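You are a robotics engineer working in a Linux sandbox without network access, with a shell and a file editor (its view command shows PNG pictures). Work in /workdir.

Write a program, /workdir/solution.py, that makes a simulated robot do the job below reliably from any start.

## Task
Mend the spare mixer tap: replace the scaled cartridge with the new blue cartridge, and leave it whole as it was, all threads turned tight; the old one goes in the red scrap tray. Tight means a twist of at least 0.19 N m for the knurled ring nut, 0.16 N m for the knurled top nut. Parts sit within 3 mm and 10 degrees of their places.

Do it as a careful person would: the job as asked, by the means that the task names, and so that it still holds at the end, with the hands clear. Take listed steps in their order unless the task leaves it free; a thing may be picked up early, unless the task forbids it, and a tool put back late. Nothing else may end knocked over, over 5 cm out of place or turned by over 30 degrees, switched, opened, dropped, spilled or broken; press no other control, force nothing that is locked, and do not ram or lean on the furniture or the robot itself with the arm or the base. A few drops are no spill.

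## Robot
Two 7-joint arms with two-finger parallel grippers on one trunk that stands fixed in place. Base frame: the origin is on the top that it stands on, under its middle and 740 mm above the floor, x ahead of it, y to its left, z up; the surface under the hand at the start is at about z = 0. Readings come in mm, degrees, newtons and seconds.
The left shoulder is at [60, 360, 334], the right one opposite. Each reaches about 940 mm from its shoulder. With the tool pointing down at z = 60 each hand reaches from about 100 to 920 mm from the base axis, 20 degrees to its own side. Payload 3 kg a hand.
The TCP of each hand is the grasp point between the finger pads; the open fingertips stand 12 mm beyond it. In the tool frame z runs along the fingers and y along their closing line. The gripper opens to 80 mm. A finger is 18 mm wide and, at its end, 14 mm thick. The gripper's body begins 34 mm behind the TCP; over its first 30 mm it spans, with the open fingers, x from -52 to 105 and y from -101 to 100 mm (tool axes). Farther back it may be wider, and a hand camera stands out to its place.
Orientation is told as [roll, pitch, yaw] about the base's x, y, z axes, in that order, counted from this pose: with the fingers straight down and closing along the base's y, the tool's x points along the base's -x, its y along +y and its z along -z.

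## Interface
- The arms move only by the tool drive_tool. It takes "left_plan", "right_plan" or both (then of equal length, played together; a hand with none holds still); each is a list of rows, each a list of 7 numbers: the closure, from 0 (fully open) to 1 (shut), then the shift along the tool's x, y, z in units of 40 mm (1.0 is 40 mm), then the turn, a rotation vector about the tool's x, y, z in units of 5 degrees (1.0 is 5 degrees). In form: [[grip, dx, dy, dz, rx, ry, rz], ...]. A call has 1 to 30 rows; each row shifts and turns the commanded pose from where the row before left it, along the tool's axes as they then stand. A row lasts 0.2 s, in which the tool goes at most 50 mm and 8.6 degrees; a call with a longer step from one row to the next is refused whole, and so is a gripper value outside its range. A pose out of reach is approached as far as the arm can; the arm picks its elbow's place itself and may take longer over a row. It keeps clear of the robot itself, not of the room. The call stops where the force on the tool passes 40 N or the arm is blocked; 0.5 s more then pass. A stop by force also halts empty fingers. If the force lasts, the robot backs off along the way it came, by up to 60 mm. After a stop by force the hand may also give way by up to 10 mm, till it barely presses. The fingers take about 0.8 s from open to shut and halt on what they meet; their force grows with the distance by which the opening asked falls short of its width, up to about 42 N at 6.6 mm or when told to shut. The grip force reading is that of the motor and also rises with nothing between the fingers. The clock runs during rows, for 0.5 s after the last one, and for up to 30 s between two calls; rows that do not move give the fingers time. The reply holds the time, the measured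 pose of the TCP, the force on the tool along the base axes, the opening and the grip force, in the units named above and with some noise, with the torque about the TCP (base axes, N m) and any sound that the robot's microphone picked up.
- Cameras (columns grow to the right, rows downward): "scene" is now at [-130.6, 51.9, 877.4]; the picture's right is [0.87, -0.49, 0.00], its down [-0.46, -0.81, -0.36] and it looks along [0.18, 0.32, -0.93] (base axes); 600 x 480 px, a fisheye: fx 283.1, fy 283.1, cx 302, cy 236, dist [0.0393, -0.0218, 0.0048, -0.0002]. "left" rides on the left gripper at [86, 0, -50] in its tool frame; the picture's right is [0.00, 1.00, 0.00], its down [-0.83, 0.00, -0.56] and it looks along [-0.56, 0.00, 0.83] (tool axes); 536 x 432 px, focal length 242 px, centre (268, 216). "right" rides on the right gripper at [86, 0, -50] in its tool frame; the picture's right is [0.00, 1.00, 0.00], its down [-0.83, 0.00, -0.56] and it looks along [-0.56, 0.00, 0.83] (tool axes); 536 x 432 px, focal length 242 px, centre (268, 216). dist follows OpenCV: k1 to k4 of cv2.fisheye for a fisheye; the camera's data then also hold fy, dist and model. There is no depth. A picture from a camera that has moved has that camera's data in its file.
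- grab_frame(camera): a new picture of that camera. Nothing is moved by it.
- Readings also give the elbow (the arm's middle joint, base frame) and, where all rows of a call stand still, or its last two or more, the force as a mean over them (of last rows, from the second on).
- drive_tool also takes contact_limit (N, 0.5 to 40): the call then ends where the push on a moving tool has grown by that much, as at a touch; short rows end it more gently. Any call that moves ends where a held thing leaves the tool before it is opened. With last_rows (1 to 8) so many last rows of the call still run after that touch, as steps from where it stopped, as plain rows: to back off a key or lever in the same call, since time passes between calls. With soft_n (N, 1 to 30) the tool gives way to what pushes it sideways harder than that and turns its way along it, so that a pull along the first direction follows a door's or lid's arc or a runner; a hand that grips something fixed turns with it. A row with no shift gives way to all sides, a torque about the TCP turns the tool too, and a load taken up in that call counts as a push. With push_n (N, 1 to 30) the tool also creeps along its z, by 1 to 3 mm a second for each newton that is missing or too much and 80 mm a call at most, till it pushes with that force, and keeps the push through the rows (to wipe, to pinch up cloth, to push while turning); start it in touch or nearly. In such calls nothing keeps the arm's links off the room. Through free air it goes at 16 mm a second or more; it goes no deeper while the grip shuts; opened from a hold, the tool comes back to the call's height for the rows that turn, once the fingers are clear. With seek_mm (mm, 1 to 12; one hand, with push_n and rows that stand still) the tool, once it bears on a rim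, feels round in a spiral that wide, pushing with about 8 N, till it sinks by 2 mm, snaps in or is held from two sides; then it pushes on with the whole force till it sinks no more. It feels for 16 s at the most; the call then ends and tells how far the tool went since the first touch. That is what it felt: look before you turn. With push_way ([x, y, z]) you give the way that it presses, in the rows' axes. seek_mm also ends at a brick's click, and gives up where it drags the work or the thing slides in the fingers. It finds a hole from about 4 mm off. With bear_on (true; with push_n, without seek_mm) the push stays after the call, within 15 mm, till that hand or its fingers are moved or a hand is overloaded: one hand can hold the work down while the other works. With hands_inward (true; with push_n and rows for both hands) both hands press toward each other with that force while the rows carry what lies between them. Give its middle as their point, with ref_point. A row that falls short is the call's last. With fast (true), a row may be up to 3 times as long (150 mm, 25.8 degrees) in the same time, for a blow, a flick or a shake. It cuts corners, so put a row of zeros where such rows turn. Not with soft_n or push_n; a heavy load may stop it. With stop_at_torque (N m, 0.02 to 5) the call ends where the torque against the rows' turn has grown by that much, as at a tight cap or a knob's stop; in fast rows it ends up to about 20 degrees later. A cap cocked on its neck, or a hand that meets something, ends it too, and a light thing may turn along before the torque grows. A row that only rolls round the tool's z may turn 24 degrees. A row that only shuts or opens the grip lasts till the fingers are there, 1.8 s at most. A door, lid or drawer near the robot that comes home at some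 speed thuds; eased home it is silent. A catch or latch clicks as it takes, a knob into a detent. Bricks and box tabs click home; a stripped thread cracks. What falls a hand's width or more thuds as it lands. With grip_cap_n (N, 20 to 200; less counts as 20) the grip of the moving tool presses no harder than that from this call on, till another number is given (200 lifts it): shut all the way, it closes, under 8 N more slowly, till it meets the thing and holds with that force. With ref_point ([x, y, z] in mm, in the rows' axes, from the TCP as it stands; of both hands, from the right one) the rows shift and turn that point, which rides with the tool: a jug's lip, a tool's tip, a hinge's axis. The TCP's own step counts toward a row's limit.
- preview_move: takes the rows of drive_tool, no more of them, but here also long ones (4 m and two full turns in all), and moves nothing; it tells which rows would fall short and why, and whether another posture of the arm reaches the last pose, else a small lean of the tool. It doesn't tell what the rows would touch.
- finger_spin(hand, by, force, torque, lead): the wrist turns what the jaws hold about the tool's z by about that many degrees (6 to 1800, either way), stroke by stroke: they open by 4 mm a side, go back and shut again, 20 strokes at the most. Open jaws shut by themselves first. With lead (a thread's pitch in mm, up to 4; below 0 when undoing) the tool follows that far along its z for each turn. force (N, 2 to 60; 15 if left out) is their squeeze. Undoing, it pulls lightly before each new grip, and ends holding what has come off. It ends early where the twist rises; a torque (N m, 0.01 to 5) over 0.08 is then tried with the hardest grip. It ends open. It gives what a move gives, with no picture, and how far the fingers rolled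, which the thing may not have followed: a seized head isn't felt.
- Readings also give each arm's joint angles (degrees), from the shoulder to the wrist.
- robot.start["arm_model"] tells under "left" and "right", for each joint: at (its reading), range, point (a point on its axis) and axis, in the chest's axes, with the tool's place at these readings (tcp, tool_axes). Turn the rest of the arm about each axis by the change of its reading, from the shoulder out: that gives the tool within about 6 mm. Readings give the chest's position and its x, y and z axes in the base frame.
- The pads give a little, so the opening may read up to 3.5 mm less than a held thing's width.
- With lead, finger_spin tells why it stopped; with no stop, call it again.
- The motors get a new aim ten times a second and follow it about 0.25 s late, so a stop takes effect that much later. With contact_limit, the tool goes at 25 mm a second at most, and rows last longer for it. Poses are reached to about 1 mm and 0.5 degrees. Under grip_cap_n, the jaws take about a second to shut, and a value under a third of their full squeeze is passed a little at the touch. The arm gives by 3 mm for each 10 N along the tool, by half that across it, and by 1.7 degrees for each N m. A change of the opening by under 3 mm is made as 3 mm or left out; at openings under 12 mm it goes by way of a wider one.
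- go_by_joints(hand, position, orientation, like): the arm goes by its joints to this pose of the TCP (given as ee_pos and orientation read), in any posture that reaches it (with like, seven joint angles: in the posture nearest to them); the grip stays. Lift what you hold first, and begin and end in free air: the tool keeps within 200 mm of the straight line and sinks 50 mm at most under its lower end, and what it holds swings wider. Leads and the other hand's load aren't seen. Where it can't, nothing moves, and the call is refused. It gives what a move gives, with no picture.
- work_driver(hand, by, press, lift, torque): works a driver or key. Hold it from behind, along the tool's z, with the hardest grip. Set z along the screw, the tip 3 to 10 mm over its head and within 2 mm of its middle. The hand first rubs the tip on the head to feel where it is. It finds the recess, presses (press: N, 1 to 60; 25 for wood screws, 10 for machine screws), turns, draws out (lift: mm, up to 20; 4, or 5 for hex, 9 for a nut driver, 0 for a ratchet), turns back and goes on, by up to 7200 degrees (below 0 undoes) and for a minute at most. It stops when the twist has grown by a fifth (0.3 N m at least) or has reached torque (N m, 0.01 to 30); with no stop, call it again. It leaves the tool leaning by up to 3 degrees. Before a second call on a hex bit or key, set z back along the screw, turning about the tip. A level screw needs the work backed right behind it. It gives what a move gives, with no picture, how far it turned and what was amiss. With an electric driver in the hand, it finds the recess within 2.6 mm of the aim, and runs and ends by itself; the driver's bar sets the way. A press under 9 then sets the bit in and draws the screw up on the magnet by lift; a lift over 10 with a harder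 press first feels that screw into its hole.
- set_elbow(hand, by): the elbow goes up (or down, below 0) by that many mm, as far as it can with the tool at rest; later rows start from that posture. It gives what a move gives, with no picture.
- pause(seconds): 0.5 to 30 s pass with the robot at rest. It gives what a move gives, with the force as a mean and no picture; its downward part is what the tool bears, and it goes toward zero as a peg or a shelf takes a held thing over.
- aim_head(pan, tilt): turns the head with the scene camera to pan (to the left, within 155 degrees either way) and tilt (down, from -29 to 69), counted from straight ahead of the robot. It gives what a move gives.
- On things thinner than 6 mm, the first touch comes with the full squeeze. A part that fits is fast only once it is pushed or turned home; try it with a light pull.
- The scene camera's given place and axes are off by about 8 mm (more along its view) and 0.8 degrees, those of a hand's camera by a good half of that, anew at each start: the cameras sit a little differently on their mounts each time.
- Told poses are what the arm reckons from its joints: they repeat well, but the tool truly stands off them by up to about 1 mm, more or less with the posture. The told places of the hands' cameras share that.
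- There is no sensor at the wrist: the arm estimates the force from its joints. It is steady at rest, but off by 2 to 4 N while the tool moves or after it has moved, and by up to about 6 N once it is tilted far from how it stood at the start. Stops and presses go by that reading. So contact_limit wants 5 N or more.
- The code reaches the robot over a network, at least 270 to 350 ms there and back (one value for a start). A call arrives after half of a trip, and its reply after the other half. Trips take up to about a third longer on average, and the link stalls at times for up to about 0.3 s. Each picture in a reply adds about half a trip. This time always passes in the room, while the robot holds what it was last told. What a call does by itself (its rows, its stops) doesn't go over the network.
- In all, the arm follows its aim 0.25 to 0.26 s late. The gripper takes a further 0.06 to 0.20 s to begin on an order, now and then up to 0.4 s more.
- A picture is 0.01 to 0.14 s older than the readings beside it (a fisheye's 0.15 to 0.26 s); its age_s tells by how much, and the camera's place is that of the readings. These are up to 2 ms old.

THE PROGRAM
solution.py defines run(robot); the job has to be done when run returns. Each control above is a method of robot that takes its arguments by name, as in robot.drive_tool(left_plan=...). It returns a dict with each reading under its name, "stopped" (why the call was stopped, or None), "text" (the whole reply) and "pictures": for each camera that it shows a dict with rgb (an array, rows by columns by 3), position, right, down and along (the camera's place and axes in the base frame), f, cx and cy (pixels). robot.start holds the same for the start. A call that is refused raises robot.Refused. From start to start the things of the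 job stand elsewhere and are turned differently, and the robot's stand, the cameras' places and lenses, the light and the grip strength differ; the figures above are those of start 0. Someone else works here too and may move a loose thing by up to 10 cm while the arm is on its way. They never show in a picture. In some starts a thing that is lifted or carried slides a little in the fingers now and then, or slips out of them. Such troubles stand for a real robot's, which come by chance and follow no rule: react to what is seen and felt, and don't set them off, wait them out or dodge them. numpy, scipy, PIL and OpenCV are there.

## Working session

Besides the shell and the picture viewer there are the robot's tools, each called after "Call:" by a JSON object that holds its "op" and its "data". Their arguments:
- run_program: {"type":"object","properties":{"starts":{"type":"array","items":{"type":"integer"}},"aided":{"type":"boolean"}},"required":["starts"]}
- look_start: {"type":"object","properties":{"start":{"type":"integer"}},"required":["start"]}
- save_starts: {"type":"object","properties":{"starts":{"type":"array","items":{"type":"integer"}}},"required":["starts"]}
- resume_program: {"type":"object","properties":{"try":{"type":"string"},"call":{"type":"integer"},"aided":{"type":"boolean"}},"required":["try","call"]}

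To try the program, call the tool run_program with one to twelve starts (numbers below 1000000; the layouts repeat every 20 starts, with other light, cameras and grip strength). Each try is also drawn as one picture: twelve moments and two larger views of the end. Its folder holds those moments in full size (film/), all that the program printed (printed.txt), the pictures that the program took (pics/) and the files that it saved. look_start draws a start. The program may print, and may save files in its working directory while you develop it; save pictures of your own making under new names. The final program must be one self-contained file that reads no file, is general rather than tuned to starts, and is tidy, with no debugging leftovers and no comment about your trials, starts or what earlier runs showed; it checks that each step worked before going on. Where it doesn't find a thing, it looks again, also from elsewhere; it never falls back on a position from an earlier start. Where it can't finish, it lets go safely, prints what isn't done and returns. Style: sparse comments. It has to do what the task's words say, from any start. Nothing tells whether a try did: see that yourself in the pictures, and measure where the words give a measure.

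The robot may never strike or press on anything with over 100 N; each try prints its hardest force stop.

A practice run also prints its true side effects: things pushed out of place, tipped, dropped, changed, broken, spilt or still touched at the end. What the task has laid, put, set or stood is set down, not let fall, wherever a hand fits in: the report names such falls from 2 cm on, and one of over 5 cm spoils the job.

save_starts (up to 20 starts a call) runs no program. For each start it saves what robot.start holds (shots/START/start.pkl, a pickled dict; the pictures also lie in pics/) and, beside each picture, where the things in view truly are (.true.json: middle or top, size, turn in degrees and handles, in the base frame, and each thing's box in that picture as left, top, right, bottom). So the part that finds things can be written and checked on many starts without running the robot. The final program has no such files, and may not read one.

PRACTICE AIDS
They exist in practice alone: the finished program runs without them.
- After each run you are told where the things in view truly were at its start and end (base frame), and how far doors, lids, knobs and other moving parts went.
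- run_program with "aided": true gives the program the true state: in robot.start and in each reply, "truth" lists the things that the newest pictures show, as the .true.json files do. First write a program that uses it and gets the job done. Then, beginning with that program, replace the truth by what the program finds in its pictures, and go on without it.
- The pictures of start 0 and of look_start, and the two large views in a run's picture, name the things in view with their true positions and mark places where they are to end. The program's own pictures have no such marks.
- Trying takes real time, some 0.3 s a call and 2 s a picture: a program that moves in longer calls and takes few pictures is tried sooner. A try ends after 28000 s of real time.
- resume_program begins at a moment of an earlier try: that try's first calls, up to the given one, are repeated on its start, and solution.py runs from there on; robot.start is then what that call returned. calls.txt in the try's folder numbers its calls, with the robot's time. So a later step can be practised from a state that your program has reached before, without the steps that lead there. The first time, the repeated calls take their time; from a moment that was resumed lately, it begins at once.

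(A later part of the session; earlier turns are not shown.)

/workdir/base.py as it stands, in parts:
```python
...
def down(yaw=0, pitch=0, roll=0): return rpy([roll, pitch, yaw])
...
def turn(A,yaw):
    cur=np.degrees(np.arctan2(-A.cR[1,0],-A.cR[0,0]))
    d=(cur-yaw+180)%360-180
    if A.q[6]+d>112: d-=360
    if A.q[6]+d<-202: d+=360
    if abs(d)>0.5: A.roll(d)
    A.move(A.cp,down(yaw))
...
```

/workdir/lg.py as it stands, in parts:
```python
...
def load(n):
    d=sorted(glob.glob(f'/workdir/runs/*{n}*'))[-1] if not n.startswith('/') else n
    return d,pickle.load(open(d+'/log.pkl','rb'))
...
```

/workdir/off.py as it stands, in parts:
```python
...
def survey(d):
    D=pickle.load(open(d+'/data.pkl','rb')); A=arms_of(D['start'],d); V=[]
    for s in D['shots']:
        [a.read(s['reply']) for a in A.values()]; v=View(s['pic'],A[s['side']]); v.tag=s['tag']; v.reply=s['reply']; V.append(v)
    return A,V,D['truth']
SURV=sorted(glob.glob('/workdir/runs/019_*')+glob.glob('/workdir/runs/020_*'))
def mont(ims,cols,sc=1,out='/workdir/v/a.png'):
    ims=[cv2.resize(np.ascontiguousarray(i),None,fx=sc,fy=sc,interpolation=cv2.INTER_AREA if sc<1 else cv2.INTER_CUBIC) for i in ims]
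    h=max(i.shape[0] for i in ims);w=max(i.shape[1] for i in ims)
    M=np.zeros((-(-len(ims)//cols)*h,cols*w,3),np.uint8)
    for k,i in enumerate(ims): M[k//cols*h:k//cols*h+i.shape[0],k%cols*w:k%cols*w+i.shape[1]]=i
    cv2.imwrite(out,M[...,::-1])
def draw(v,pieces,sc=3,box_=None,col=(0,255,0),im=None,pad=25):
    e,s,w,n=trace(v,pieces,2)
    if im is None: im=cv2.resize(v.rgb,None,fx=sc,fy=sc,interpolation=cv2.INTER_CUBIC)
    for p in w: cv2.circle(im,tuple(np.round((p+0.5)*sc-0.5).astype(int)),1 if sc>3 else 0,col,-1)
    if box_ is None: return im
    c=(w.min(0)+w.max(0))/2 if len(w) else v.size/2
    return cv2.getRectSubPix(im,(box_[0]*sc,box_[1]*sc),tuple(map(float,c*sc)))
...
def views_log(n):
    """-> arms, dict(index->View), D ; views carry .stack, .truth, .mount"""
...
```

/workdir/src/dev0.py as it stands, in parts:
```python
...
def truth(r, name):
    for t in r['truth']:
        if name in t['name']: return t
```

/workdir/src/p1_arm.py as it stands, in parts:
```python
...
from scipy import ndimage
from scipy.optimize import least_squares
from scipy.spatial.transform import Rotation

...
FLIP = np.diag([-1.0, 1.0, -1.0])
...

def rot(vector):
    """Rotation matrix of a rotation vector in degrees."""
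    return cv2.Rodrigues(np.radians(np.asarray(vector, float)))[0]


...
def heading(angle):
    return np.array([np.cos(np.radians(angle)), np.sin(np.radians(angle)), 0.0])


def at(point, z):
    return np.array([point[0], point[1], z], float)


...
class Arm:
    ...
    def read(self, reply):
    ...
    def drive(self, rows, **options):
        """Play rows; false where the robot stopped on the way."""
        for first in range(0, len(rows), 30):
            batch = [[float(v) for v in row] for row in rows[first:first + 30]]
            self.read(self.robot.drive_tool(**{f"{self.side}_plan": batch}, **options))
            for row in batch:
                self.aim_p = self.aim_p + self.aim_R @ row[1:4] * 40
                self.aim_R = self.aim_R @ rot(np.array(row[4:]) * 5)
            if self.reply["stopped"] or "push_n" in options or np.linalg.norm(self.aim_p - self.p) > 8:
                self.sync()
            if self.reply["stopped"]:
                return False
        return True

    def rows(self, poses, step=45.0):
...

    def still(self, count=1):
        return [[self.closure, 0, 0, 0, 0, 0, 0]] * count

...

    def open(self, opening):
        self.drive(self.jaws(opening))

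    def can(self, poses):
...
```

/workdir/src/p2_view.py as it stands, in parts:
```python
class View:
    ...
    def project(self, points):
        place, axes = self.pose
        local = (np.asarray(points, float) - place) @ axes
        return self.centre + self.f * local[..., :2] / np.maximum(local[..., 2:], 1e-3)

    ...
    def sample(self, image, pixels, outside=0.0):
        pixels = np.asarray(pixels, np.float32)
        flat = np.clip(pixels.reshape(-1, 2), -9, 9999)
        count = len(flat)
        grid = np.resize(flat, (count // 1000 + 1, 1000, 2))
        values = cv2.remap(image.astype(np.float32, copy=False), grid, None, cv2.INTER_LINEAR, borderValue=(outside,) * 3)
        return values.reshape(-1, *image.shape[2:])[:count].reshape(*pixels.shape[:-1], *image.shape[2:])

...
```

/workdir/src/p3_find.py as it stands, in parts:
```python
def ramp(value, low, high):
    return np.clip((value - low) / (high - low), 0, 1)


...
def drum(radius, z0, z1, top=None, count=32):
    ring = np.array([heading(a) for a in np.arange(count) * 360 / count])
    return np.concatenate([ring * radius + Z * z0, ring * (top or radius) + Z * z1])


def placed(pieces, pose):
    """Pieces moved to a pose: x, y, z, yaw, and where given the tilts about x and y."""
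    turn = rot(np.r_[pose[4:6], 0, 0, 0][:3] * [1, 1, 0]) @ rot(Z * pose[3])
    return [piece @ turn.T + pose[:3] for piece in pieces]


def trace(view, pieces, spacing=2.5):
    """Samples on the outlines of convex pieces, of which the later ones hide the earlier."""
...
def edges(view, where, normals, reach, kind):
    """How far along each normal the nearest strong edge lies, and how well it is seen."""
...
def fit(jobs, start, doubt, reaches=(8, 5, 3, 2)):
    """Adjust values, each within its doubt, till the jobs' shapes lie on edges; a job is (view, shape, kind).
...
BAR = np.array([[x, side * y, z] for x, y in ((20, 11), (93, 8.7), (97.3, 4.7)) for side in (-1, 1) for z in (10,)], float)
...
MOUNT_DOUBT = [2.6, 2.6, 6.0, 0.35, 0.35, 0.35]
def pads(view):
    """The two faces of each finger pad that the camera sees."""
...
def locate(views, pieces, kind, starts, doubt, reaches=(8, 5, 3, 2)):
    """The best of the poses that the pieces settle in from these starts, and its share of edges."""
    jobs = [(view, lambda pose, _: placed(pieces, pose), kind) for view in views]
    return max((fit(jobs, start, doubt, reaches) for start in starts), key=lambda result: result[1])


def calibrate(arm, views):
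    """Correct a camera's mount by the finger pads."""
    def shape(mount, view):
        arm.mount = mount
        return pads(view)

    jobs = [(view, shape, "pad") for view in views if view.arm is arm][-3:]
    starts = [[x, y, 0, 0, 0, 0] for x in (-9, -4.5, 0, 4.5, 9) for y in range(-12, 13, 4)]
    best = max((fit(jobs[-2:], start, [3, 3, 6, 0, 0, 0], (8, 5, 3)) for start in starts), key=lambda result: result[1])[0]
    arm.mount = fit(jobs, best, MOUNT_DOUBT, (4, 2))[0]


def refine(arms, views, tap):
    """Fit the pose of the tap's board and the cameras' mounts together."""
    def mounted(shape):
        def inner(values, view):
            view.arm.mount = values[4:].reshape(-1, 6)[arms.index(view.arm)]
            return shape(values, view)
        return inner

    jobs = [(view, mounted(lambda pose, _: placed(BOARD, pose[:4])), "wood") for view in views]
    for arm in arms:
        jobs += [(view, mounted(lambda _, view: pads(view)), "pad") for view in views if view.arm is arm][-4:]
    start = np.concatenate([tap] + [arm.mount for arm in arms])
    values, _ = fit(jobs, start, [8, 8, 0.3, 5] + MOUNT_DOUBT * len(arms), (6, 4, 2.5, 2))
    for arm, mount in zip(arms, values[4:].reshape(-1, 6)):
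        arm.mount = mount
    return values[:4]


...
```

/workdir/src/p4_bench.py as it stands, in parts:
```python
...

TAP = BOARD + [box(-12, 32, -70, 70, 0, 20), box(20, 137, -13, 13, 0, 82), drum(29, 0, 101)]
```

View /workdir/v/a.png

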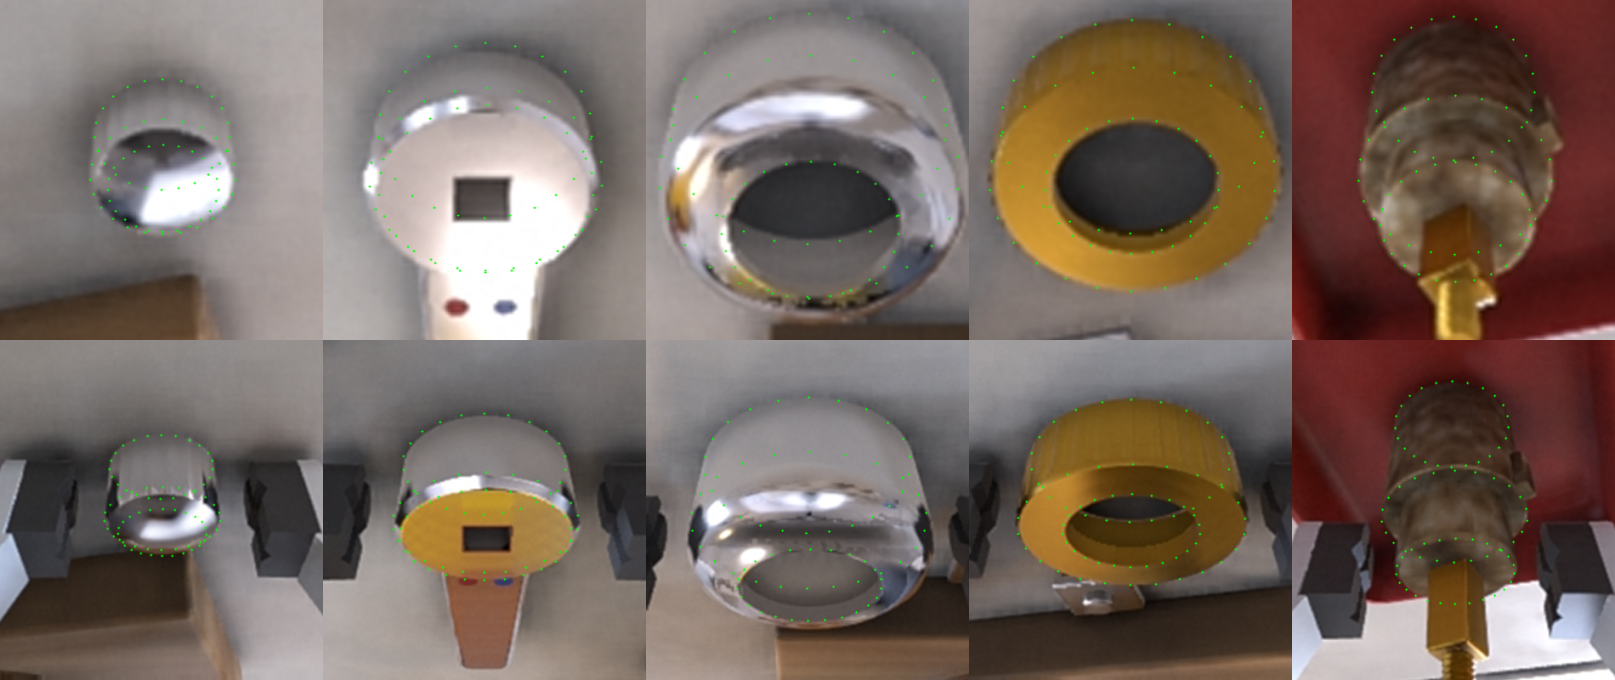

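```bash
cd /workdir && cat > t1.py <<'EOF'
from off import *
from scipy.signal import fftconvolve
np.set_printoptions(suppress=True,precision=2)
M={'top nut':[(12,0),(11.8,12.3)],'lever':[(19,0),(19,14.3),(17.3,16.3)],'dome':[(25.5,0),(25.4,20),(14,27)],'ring nut':[(23,0),(23,15),(13.3,15)],'old cartridge':[(17.3,0),(17.3,33),(12.5,46)],'new cartridge':[(17.3,0),(17.3,33),(12.5,46)]}
TN={'top nut':'knurled top nut','lever':'loose chrome lever','dome':'chrome dome','ring nut':'knurled ring nut','old cartridge':'scaled cartridge','new cartridge':'blue cartridge'}
def roundness(views, rims, centre, reach):
    grid = np.moveaxis(np.mgrid[-reach-30:reach+31, -reach-30:reach+31], 0, -1) + centre[:2]
    spoke = np.add.outer(np.arange(-30, 31), 1j * np.arange(-30, 31))
    total, seen = 0, 0
    for view in views:
        for radius, z in rims:
            pixels = view.project(np.dstack([grid, np.full(grid.shape[:2], z + centre[2])]))
            clear = cv2.erode(view.sample(view.clear, pixels), np.ones((5, 5))) > 0.99
            dx, dy = np.gradient(cv2.GaussianBlur(view.sample(view.log, pixels), (0, 0), 0.7), axis=(0, 1))
            field = ((dx + 1j * dy) ** 2).mean(2)
            ring = np.exp(-0.5 * ((np.abs(spoke) - radius) / 0.7) ** 2)
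            weight = 1 if z else 0.5
            total += weight * fftconvolve(clear * field / (np.abs(field) + K ** 2), ring * np.exp(-2j * np.angle(spoke)), "valid").real / ring.sum()
            seen += weight * fftconvolve(clear, ring, "valid") / ring.sum()
    return grid[30:-30, 30:-30], total / (seen + 0.5)
ims=[]
for run in ['024_start1','025_start51','025_start58']:
  A,V,D=views_log(run)
  for i,v in V.items():
    if ('pick_up' in v.stack or 'set_down' in v.stack) and 55<v.tcp[2] and abs(v.opening)>30:
        name=v.stack.split(':')[-1].split('/')[0]
        if v.tcp[2]<65 or TN[name] not in v.truth or (name=='new cartridge' and v.tcp[2]<100): continue
        t=v.truth[TN[name]]; c=np.array(t['centre'],float); 
        if name=='lever': c-=heading(t['yaw']+180)*40
        v.arm.mount=v.mount; out=[]
        for K in (0.015,0.04):
            t0=time.time(); g,s=roundness([v],M[name],at(v.tcp,4 if 'old' in name else 0),120); dt=time.time()-t0
            d=np.linalg.norm(g-c[:2],axis=2); b=np.unravel_index(np.where(d<8,s,-1).argmax(),s.shape); f=np.unravel_index(np.where(d>10,s,-1).argmax(),s.shape)
            out.append(f"{s[b]:.2f} vs {s[f]:.2f}")
        print(run[4:],i,name,out,g[b]-c[:2],g[f].astype(int))
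print(dt)
EOF
python3 t1.py
```

```text
start1 73 top nut ['0.43 vs 0.31', '0.33 vs 0.21'] [ 3.45 -0.62] [276  42]
start1 91 lever ['0.45 vs 0.49', '0.41 vs 0.32'] [-1.16  0.57] [244   4]
start1 111 dome ['0.54 vs 0.34', '0.46 vs 0.26'] [-0.66  0.06] [180 122]
start1 144 ring nut ['0.77 vs 0.49', '0.71 vs 0.40'] [ 0.37 -0.74] [556 -57]
start1 165 old cartridge ['0.35 vs 0.34', '0.30 vs 0.29'] [1.76 0.18] [253 239]
start1 180 new cartridge ['0.47 vs 0.56', '0.40 vs 0.52'] [-1.89 -0.06] [194 117]
start1 201 ring nut ['0.77 vs 0.49', '0.72 vs 0.39'] [0.12 0.18] [556 -57]
start1 237 dome ['0.52 vs 0.34', '0.45 vs 0.26'] [-0.13  0.1 ] [178 123]
start1 262 lever ['0.44 vs 0.50', '0.39 vs 0.31'] [-1.53  0.4 ] [245   4]
start1 285 top nut ['0.43 vs 0.31', '0.33 vs 0.22'] [-1.78  0.59] [276  42]
start51 86 top nut ['0.45 vs 0.34', '0.36 vs 0.27'] [-2.05 -0.01] [157 217]
start51 106 lever ['0.44 vs 0.35', '0.38 vs 0.28'] [ 0.51 -0.47] [246   2]
start51 126 dome ['0.51 vs 0.36', '0.43 vs 0.28'] [-0.08 -1.45] [390 110]
start51 164 ring nut ['0.75 vs 0.41', '0.67 vs 0.32'] [1.01 0.2 ] [366 125]
start51 186 old cartridge ['0.36 vs 0.48', '0.32 vs 0.41'] [ 1.67 -1.16] [166 230]
start51 202 new cartridge ['0.50 vs 0.30', '0.44 vs 0.27'] [0.58 0.51] [282 288]
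start51 226 ring nut ['0.74 vs 0.42', '0.67 vs 0.32'] [ 0.61 -0.35] [408  24]
start51 271 dome ['0.53 vs 0.38', '0.44 vs 0.29'] [-0.73 -0.96] [390 110]
start51 295 lever ['0.44 vs 0.37', '0.37 vs 0.29'] [-1.27 -0.2 ] [245   2]
start51 318 top nut ['0.47 vs 0.28', '0.37 vs 0.21'] [-2.27  0.36] [319  44]
start58 81 top nut ['0.50 vs 0.35', '0.38 vs 0.24'] [-4.98  0.31] [294  12]
start58 101 lever ['0.53 vs 0.43', '0.47 vs 0.37'] [ 0.11 -1.47] [250 104]
start58 122 dome ['0.54 vs 0.35', '0.47 vs 0.26'] [-0.24 -0.89] [331  69]
start58 160 ring nut ['0.75 vs 0.41', '0.68 vs 0.28'] [ 0.58 -0.54] [351 164]
start58 183 old cartridge ['0.25 vs 0.44', '0.23 vs 0.36'] [ 1.73 -1.01] [321 143]
start58 197 new cartridge ['0.47 vs 0.39', '0.41 vs 0.33'] [ 1.4  -2.17] [210 152]
start58 218 ring nut ['0.75 vs 0.38', '0.67 vs 0.27'] [0.57 0.15] [351 164]
start58 260 dome ['0.51 vs 0.35', '0.44 vs 0.27'] [ 0.2  -0.92] [332  68]
start58 284 lever ['0.60 vs 0.44', '0.52 vs 0.38'] [-0.01 -0.26] [250 104]
0.03959345817565918
```

```bash
cd /workdir && cat > t2.py <<'EOF'
from off import *
np.set_printoptions(suppress=True,precision=2)
M={'top nut':[(12,0),(12,12.3),(12,12.3)],'lever':[(19,0),(19,14.3),(17.3,16.3)],'dome':[(25.5,0),(25.4,20),(14,27)],'ring nut':[(23,0),(23,15),(13.3,15)]}
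TN={'top nut':'knurled top nut','lever':'loose chrome lever','dome':'chrome dome','ring nut':'knurled ring nut','old cartridge':'scaled cartridge','new cartridge':'blue cartridge'}
data={k:[] for k in M}
for run in ['024_start1','025_start51','025_start58']:
  A,V,D=views_log(run); I=sorted(V)
  for k,i in enumerate(I):
    v=V[i]; name=v.stack.split(':')[-1].split('/')[0]
    if 'set_down' in v.stack and name in M and v.tcp[2]>65:
        data[name].append(([V[I[k-1]],v],V[I[k-1]].tcp))
def shp(r,d):
    a=[drum(r[0][0]+d[0],r[0][1],r[1][1]+d[1],r[1][0]+d[0]),drum(r[1][0]+d[2],r[1][1]+d[3],r[1][1]+d[3]),drum(r[2][0]+d[4],r[2][1]+d[5],r[2][1]+d[5])]
    return a
ims=[]
for name,L in data.items():
    def mk(p):
        def f(d,view):
            view.arm.mount=view.mount
            return [x+at(p,0) for x in shp(M[name],d)][:2 if name=='top nut' else 3]
        return f
    jobs=[(v,mk(p),None) for vs,p in L for v in vs]
    d,s=fit(jobs,np.zeros(6),[1]*6,(5,3,2)); print(name,d,s)
    for vs,p in L:
        vs[0].arm.mount=vs[0].mount; P=shp(M[name],d)[:2 if name=='top nut' else 3]
        print('  ',[(lambda r:(( r[0][:3]-at(p,0))@v.tool,round(r[1],2)))(locate([v],P,None,[np.r_[at(p,0)+[1,1,0],0]],[4,4,0,0],(6,4,2))) for v in vs])
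        if name in('top nut','lever'): ims+=[draw(vs[1],placed(P,np.r_[at(p,0),0]),4,(70,80))]
mont(ims,6,0.9)
EOF
python3 t2.py
```

```text
top nut [ 0.15 -0.06 -0.73  0.43  0.    0.  ] 0.5745391249656677
   [(array([-0.07,  0.05, -0.  ]), 0.7), (array([-0.07, -0.08,  0.  ]), 0.61)]
   [(array([-0.76,  0.01, -0.  ]), 0.62), (array([-0.92, -0.2 ,  0.01]), 0.5)]
   [(array([ 0.38,  0.08, -0.  ]), 0.62), (array([ 0.52, -0.16, -0.  ]), 0.66)]
lever [-0.63  0.   -0.28  0.07  0.08 -0.03] 0.7199352979660034
   [(array([-0.3 ,  0.04,  0.  ]), 0.82), (array([-0.6 , -0.07,  0.  ]), 0.71)]
   [(array([ 0.17, -0.01, -0.  ]), 0.76), (array([ 0.55, -0.02, -0.  ]), 0.62)]
   [(array([ 0.03,  0.09, -0.  ]), 0.72), (array([-0.28, -0.07, -0.  ]), 0.76)]
dome [ 0.38 -0.11 -0.78  0.53 -0.27  0.15] 0.5213638544082642
   [(array([-0.14,  0.01,  0.  ]), 0.52), (array([-0.3 , -0.06,  0.  ]), 0.69)]
   [(array([ 0.09, -0.08, -0.  ]), 0.47), (array([-0.24,  0.21,  0.  ]), 0.57)]
   [(array([ 1.18,  0.08, -0.01]), 0.46), (array([ 0.97,  0.1 , -0.  ]), 0.63)]
ring nut [ 0.53 -0.   -0.17 -0.14  0.09  0.46] 0.43042615056037903
   [(array([-0.93,  0.06,  0.01]), 0.5), (array([-0.62, -0.1 ,  0.  ]), 0.73)]
   [(array([ 0.1 ,  0.01, -0.  ]), 0.48), (array([ 0.04, -0.08, -0.  ]), 0.7)]
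   [(array([ 1.64,  0.15, -0.01]), 0.49), (array([ 1.29,  0.06, -0.01]), 0.73)]
```

View /workdir/v/a.png

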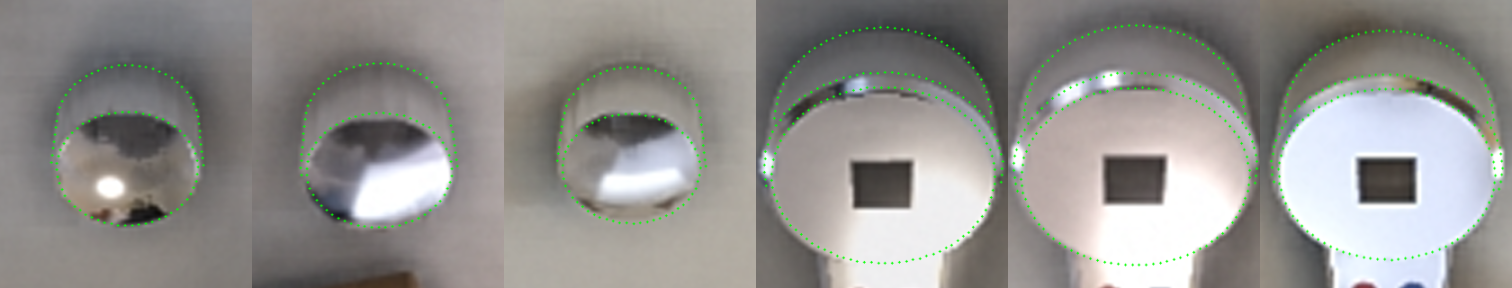

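```bash
cd /workdir && mkdir -p old && cp -r src old/src_c3 && python3 - <<'EOF'
import re
def sub(f,a,b):
    s=open(f).read(); assert s.count(a)==1,(f,a,s.count(a)); open(f,'w').write(s.replace(a,b))
f='src/p1_arm.py'
sub(f,'from scipy.optimize import least_squares\n','from scipy.signal import fftconvolve\n')
sub(f,'''def rot(vector):''','''class Dropped(Failed):
    """The held part has left the fingers."""


def rot(vector):''')
sub(f,'''            if self.reply["stopped"]:
                return False
        return True
''','''            if self.load and self.opening < self.load.width / 2:
                self.load.pose, self.load = np.r_[at(self.p, 0), 0], None
                raise Dropped("a part slipped out of the fingers")
            if self.reply["stopped"]:
                return False
        return True
''')
sub(f,'''    def still(self, count=1):''','''    def push(self, rows, force, **options):
        """Play rows while pressing straight down."""
        return self.drive(rows, push_n=force, push_way=(self.aim_R.T @ -Z).tolist(), **options)

    def still(self, count=1):''')
sub(f,'''    def open(self, opening):
''','''    def open(self, opening):
        self.load = None
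''')
f='src/p3_find.py'
s=open(f).read()
a=s.index('def calibrate'); b=s.index('def refine')
s=s[:a]+'''def calibrate(arm, views):
    """Correct a camera's mount by the dark finger pads, which stay in place from picture to picture."""
    def shape(mount, view):
        arm.mount = mount
        return pads(view)

    views = [view for view in views if view.arm is arm]
    view, grey = views[-1], np.mean([view.rgb.mean(2) for view in views], axis=0)
    faces = shape(np.zeros(6), view)
    ends, shares, where, normals = trace(view, faces, 4)
    outer = normals[:, 0] * np.sign(where[:, 0] - view.centre[0]) > -0.3
    corners = np.concatenate(faces)
    points = (corners[ends[:, 0]] * (1 - shares) + corners[ends[:, 1]] * shares)[outer]
    shifts = np.mgrid[-16:16.1:1.3, -16:16.1:1.3, -27:27.1:3].reshape(3, -1).T
    pixels = view.project(points - (shifts @ view.told[1].T)[:, None])
    inside, outside = (view.sample(grey, pixels + normals[outer] * k) for k in (-3, 3))
    score = (ramp(outside - inside, 5, 50) * ramp(inside, 140, 100)).mean(1)
    jobs = [(view, shape, "pad") for view in views[-3:]]
    fits = [fit(jobs, np.r_[shifts[k], 0, 0, 0], MOUNT_DOUBT, (6, 4, 2)) for k in np.argsort(-score)[:6]]
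    arm.mount = max(fits, key=lambda result: result[1])[0]


'''+s[b:]
s+='''

def roundness(views, rims, centre, reach):
    """A grid round a place, and how well the views show level circles (radius, height) about each of its points."""
    grid = np.moveaxis(np.mgrid[-reach - 30:reach + 31, -reach - 30:reach + 31], 0, -1) + centre[:2]
    spokes = np.add.outer(np.arange(-30, 31), 1j * np.arange(-30, 31))
    total, seen = 0.0, 0.5
    for view in views:
        for radius, z in rims:
            pixels = view.project(np.dstack([grid, np.full(grid.shape[:2], z + centre[2])]))
            clear = cv2.erode(view.sample(view.clear, pixels), np.ones((5, 5))) > 0.99
            dx, dy = np.gradient(cv2.GaussianBlur(view.sample(view.log, pixels), (0, 0), 0.7), axis=(0, 1))
            slant = ((dx + 1j * dy) ** 2).mean(2)
            ring = np.exp(-(np.abs(spokes) - radius) ** 2)
            ring *= (1 if z else 0.5) / ring.sum()
            total += fftconvolve(clear * slant / (np.abs(slant) + 0.001), ring * np.exp(-2j * np.angle(spokes)), "valid").real
            seen += fftconvolve(clear, ring, "valid")
    return grid[30:-30, 30:-30], total / seen


def bar_angle(views, pose, angles):
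    """The bearing of the lever's bar, and its share of edges."""
    starts = [np.r_[pose[:3], angle] for angle in angles]
    rough = locate(views, [BAR], None, starts, [0, 0, 0, 2], (5,))[0]
    pose, share = locate(views, [BAR], None, [rough], [0, 0, 1, 3], (5, 3, 2))
    return pose[3], share
'''
open(f,'w').write(s)
sub('src/p4_bench.py','drum(29, 0, 101)]','drum(29, 0, 96)]')
EOF
cat > src/p5_parts.py <<'EOF'


class Part:
    """A part of the tap. Heights in the tap are those of its foot; the others count from its foot.

    rims: the circles (radius, height) that show on it; grip, width: where and how wide it is held;
    entry: where it starts to go onto the tap; rest: where it then comes to lie; seat: where it is home;
    probe: the opening with which the fingertips feel its top."""

    def __init__(self, name, rims, height, grip, width, entry, rest, seat, probe, extra=()):
        self.name, self.rims, self.height, self.grip, self.width = name, rims, height, grip, width
        self.entry, self.rest, self.seat, self.probe = entry, rest, seat, probe
        self.outline = [drum(rims[0][0], 0, rims[1][1])] + [drum(radius, z, z) for radius, z in rims[1:]]
        self.pieces = [drum(max(rims)[0], 0, rims[-1][1]), drum(7, 0, height), *extra]
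        self.pose = self.grasp = None
        self.sure = False
        self.offset, self.turn = Z * grip, FLIP

    def carried(self):
        """Its points in the axes of the tool that holds it."""
        points = np.concatenate([np.linspace(piece.mean(0), piece, 4).reshape(-1, 3) for piece in self.pieces])
        return points[::3] @ self.turn.T + self.offset


def cartridge(name):
    return Part(name, [(17.3, 0), (17.3, 33), (12.5, 46)], 72, 49, 24.8, 101, 71, 71, 0)


CARTRIDGE = [drum(17.3, 0, 33), drum(12.5, 33, 46)]
CARTRIDGE_TOP = [drum(17.3, 33, 33), drum(12.5, 33, 46)]
EOF
cat > t1.py <<'EOF'
from off import *
np.set_printoptions(suppress=True,precision=1)
L=[(n,)+views_log(n)[:2] for n in ['025_start47','025_start40','025_start42','025_start43','025_start51','025_start58']]
L=[(n,A,list(V.values())[:7]) for n,A,V in L]+[(d[-11:],)+survey(d)[:2] for d in SURV]
for n,A,views in L:
    out=[]
    for s,arm in A.items():
        vs=[v for v in views if v.arm is arm][:4 if s=='left' else 3]
        t=time.time(); calibrate(arm,vs); dt=time.time()-t
        def shape(mount, view):
            arm.mount = mount
            return pads(view)
        m=arm.mount.copy(); sh=fit([(v,shape,'pad') for v in vs],m,MOUNT_DOUBT,(2,))[1]
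        out.append(f'{m[:3]} {sh:.2f}')
    print(n,out,round(dt,2))
EOF
python3 t1.py
```

```text
025_start47 ['[ 1.5 -3.4  1.1] 0.52', '[ -0.8   0.9 -10.3] 0.56'] 0.16
025_start40 ['[ 1.8 -2.2  7. ] 0.52', '[ 5.7 -1.6 -2.2] 0.57'] 0.16
025_start42 ['[-1.4 -0.3 -3.2] 0.52', '[ 0.7  1.1 -2.8] 0.55'] 0.16
025_start43 ['[-0.1 -2.2  2.7] 0.57', '[-3.4  1.2 -7.6] 0.55'] 0.17
025_start51 ['[ 1.2  0.3 -6.9] 0.53', '[-2.3 -2.2  6.6] 0.54'] 0.18
025_start58 ['[-0.1 -1.7 -1.2] 0.52', '[ 1.6  0.8 -0.1] 0.54'] 0.17
019_start33 ['[-3.5 -4.4  4. ] 0.51', '[ 0.7  0.1 -1.1] 0.54'] 0.15
020_start20 ['[-0.3  1.5  4.1] 0.55', '[ 1.7  0.2 -2.8] 0.55'] 0.16
020_start22 ['[1.8 0.9 2.7] 0.51', '[ 3.  -0.9 -1.2] 0.54'] 0.16
020_start23 ['[-5.2 -3.9 -4.9] 0.54', '[ 2.2  1.7 -3.1] 0.57'] 0.16
020_start27 ['[4.2 4.6 0.3] 0.52', '[ 4.3 -4.2 -0.6] 0.53'] 0.17
020_start28 ['[ 1.1  0.9 -4. ] 0.54', '[-0.9 -0.3  7.3] 0.54'] 0.17
020_start30 ['[ 0.6 -4.9 13.6] 0.52', '[-0.2 -4.  -1.3] 0.54'] 0.16
020_start31 ['[-0.1 -2.  -5.1] 0.57', '[-0.3 -2.  -8.2] 0.58'] 0.16
020_start36 ['[-1.7 -0.1 -1.8] 0.44', '[ 1.2  0.6 -4.2] 0.53'] 0.15
020_start38 ['[-2.7  1.8 -9.5] 0.55', '[ -1.2   0.7 -10.3] 0.57'] 0.15
```

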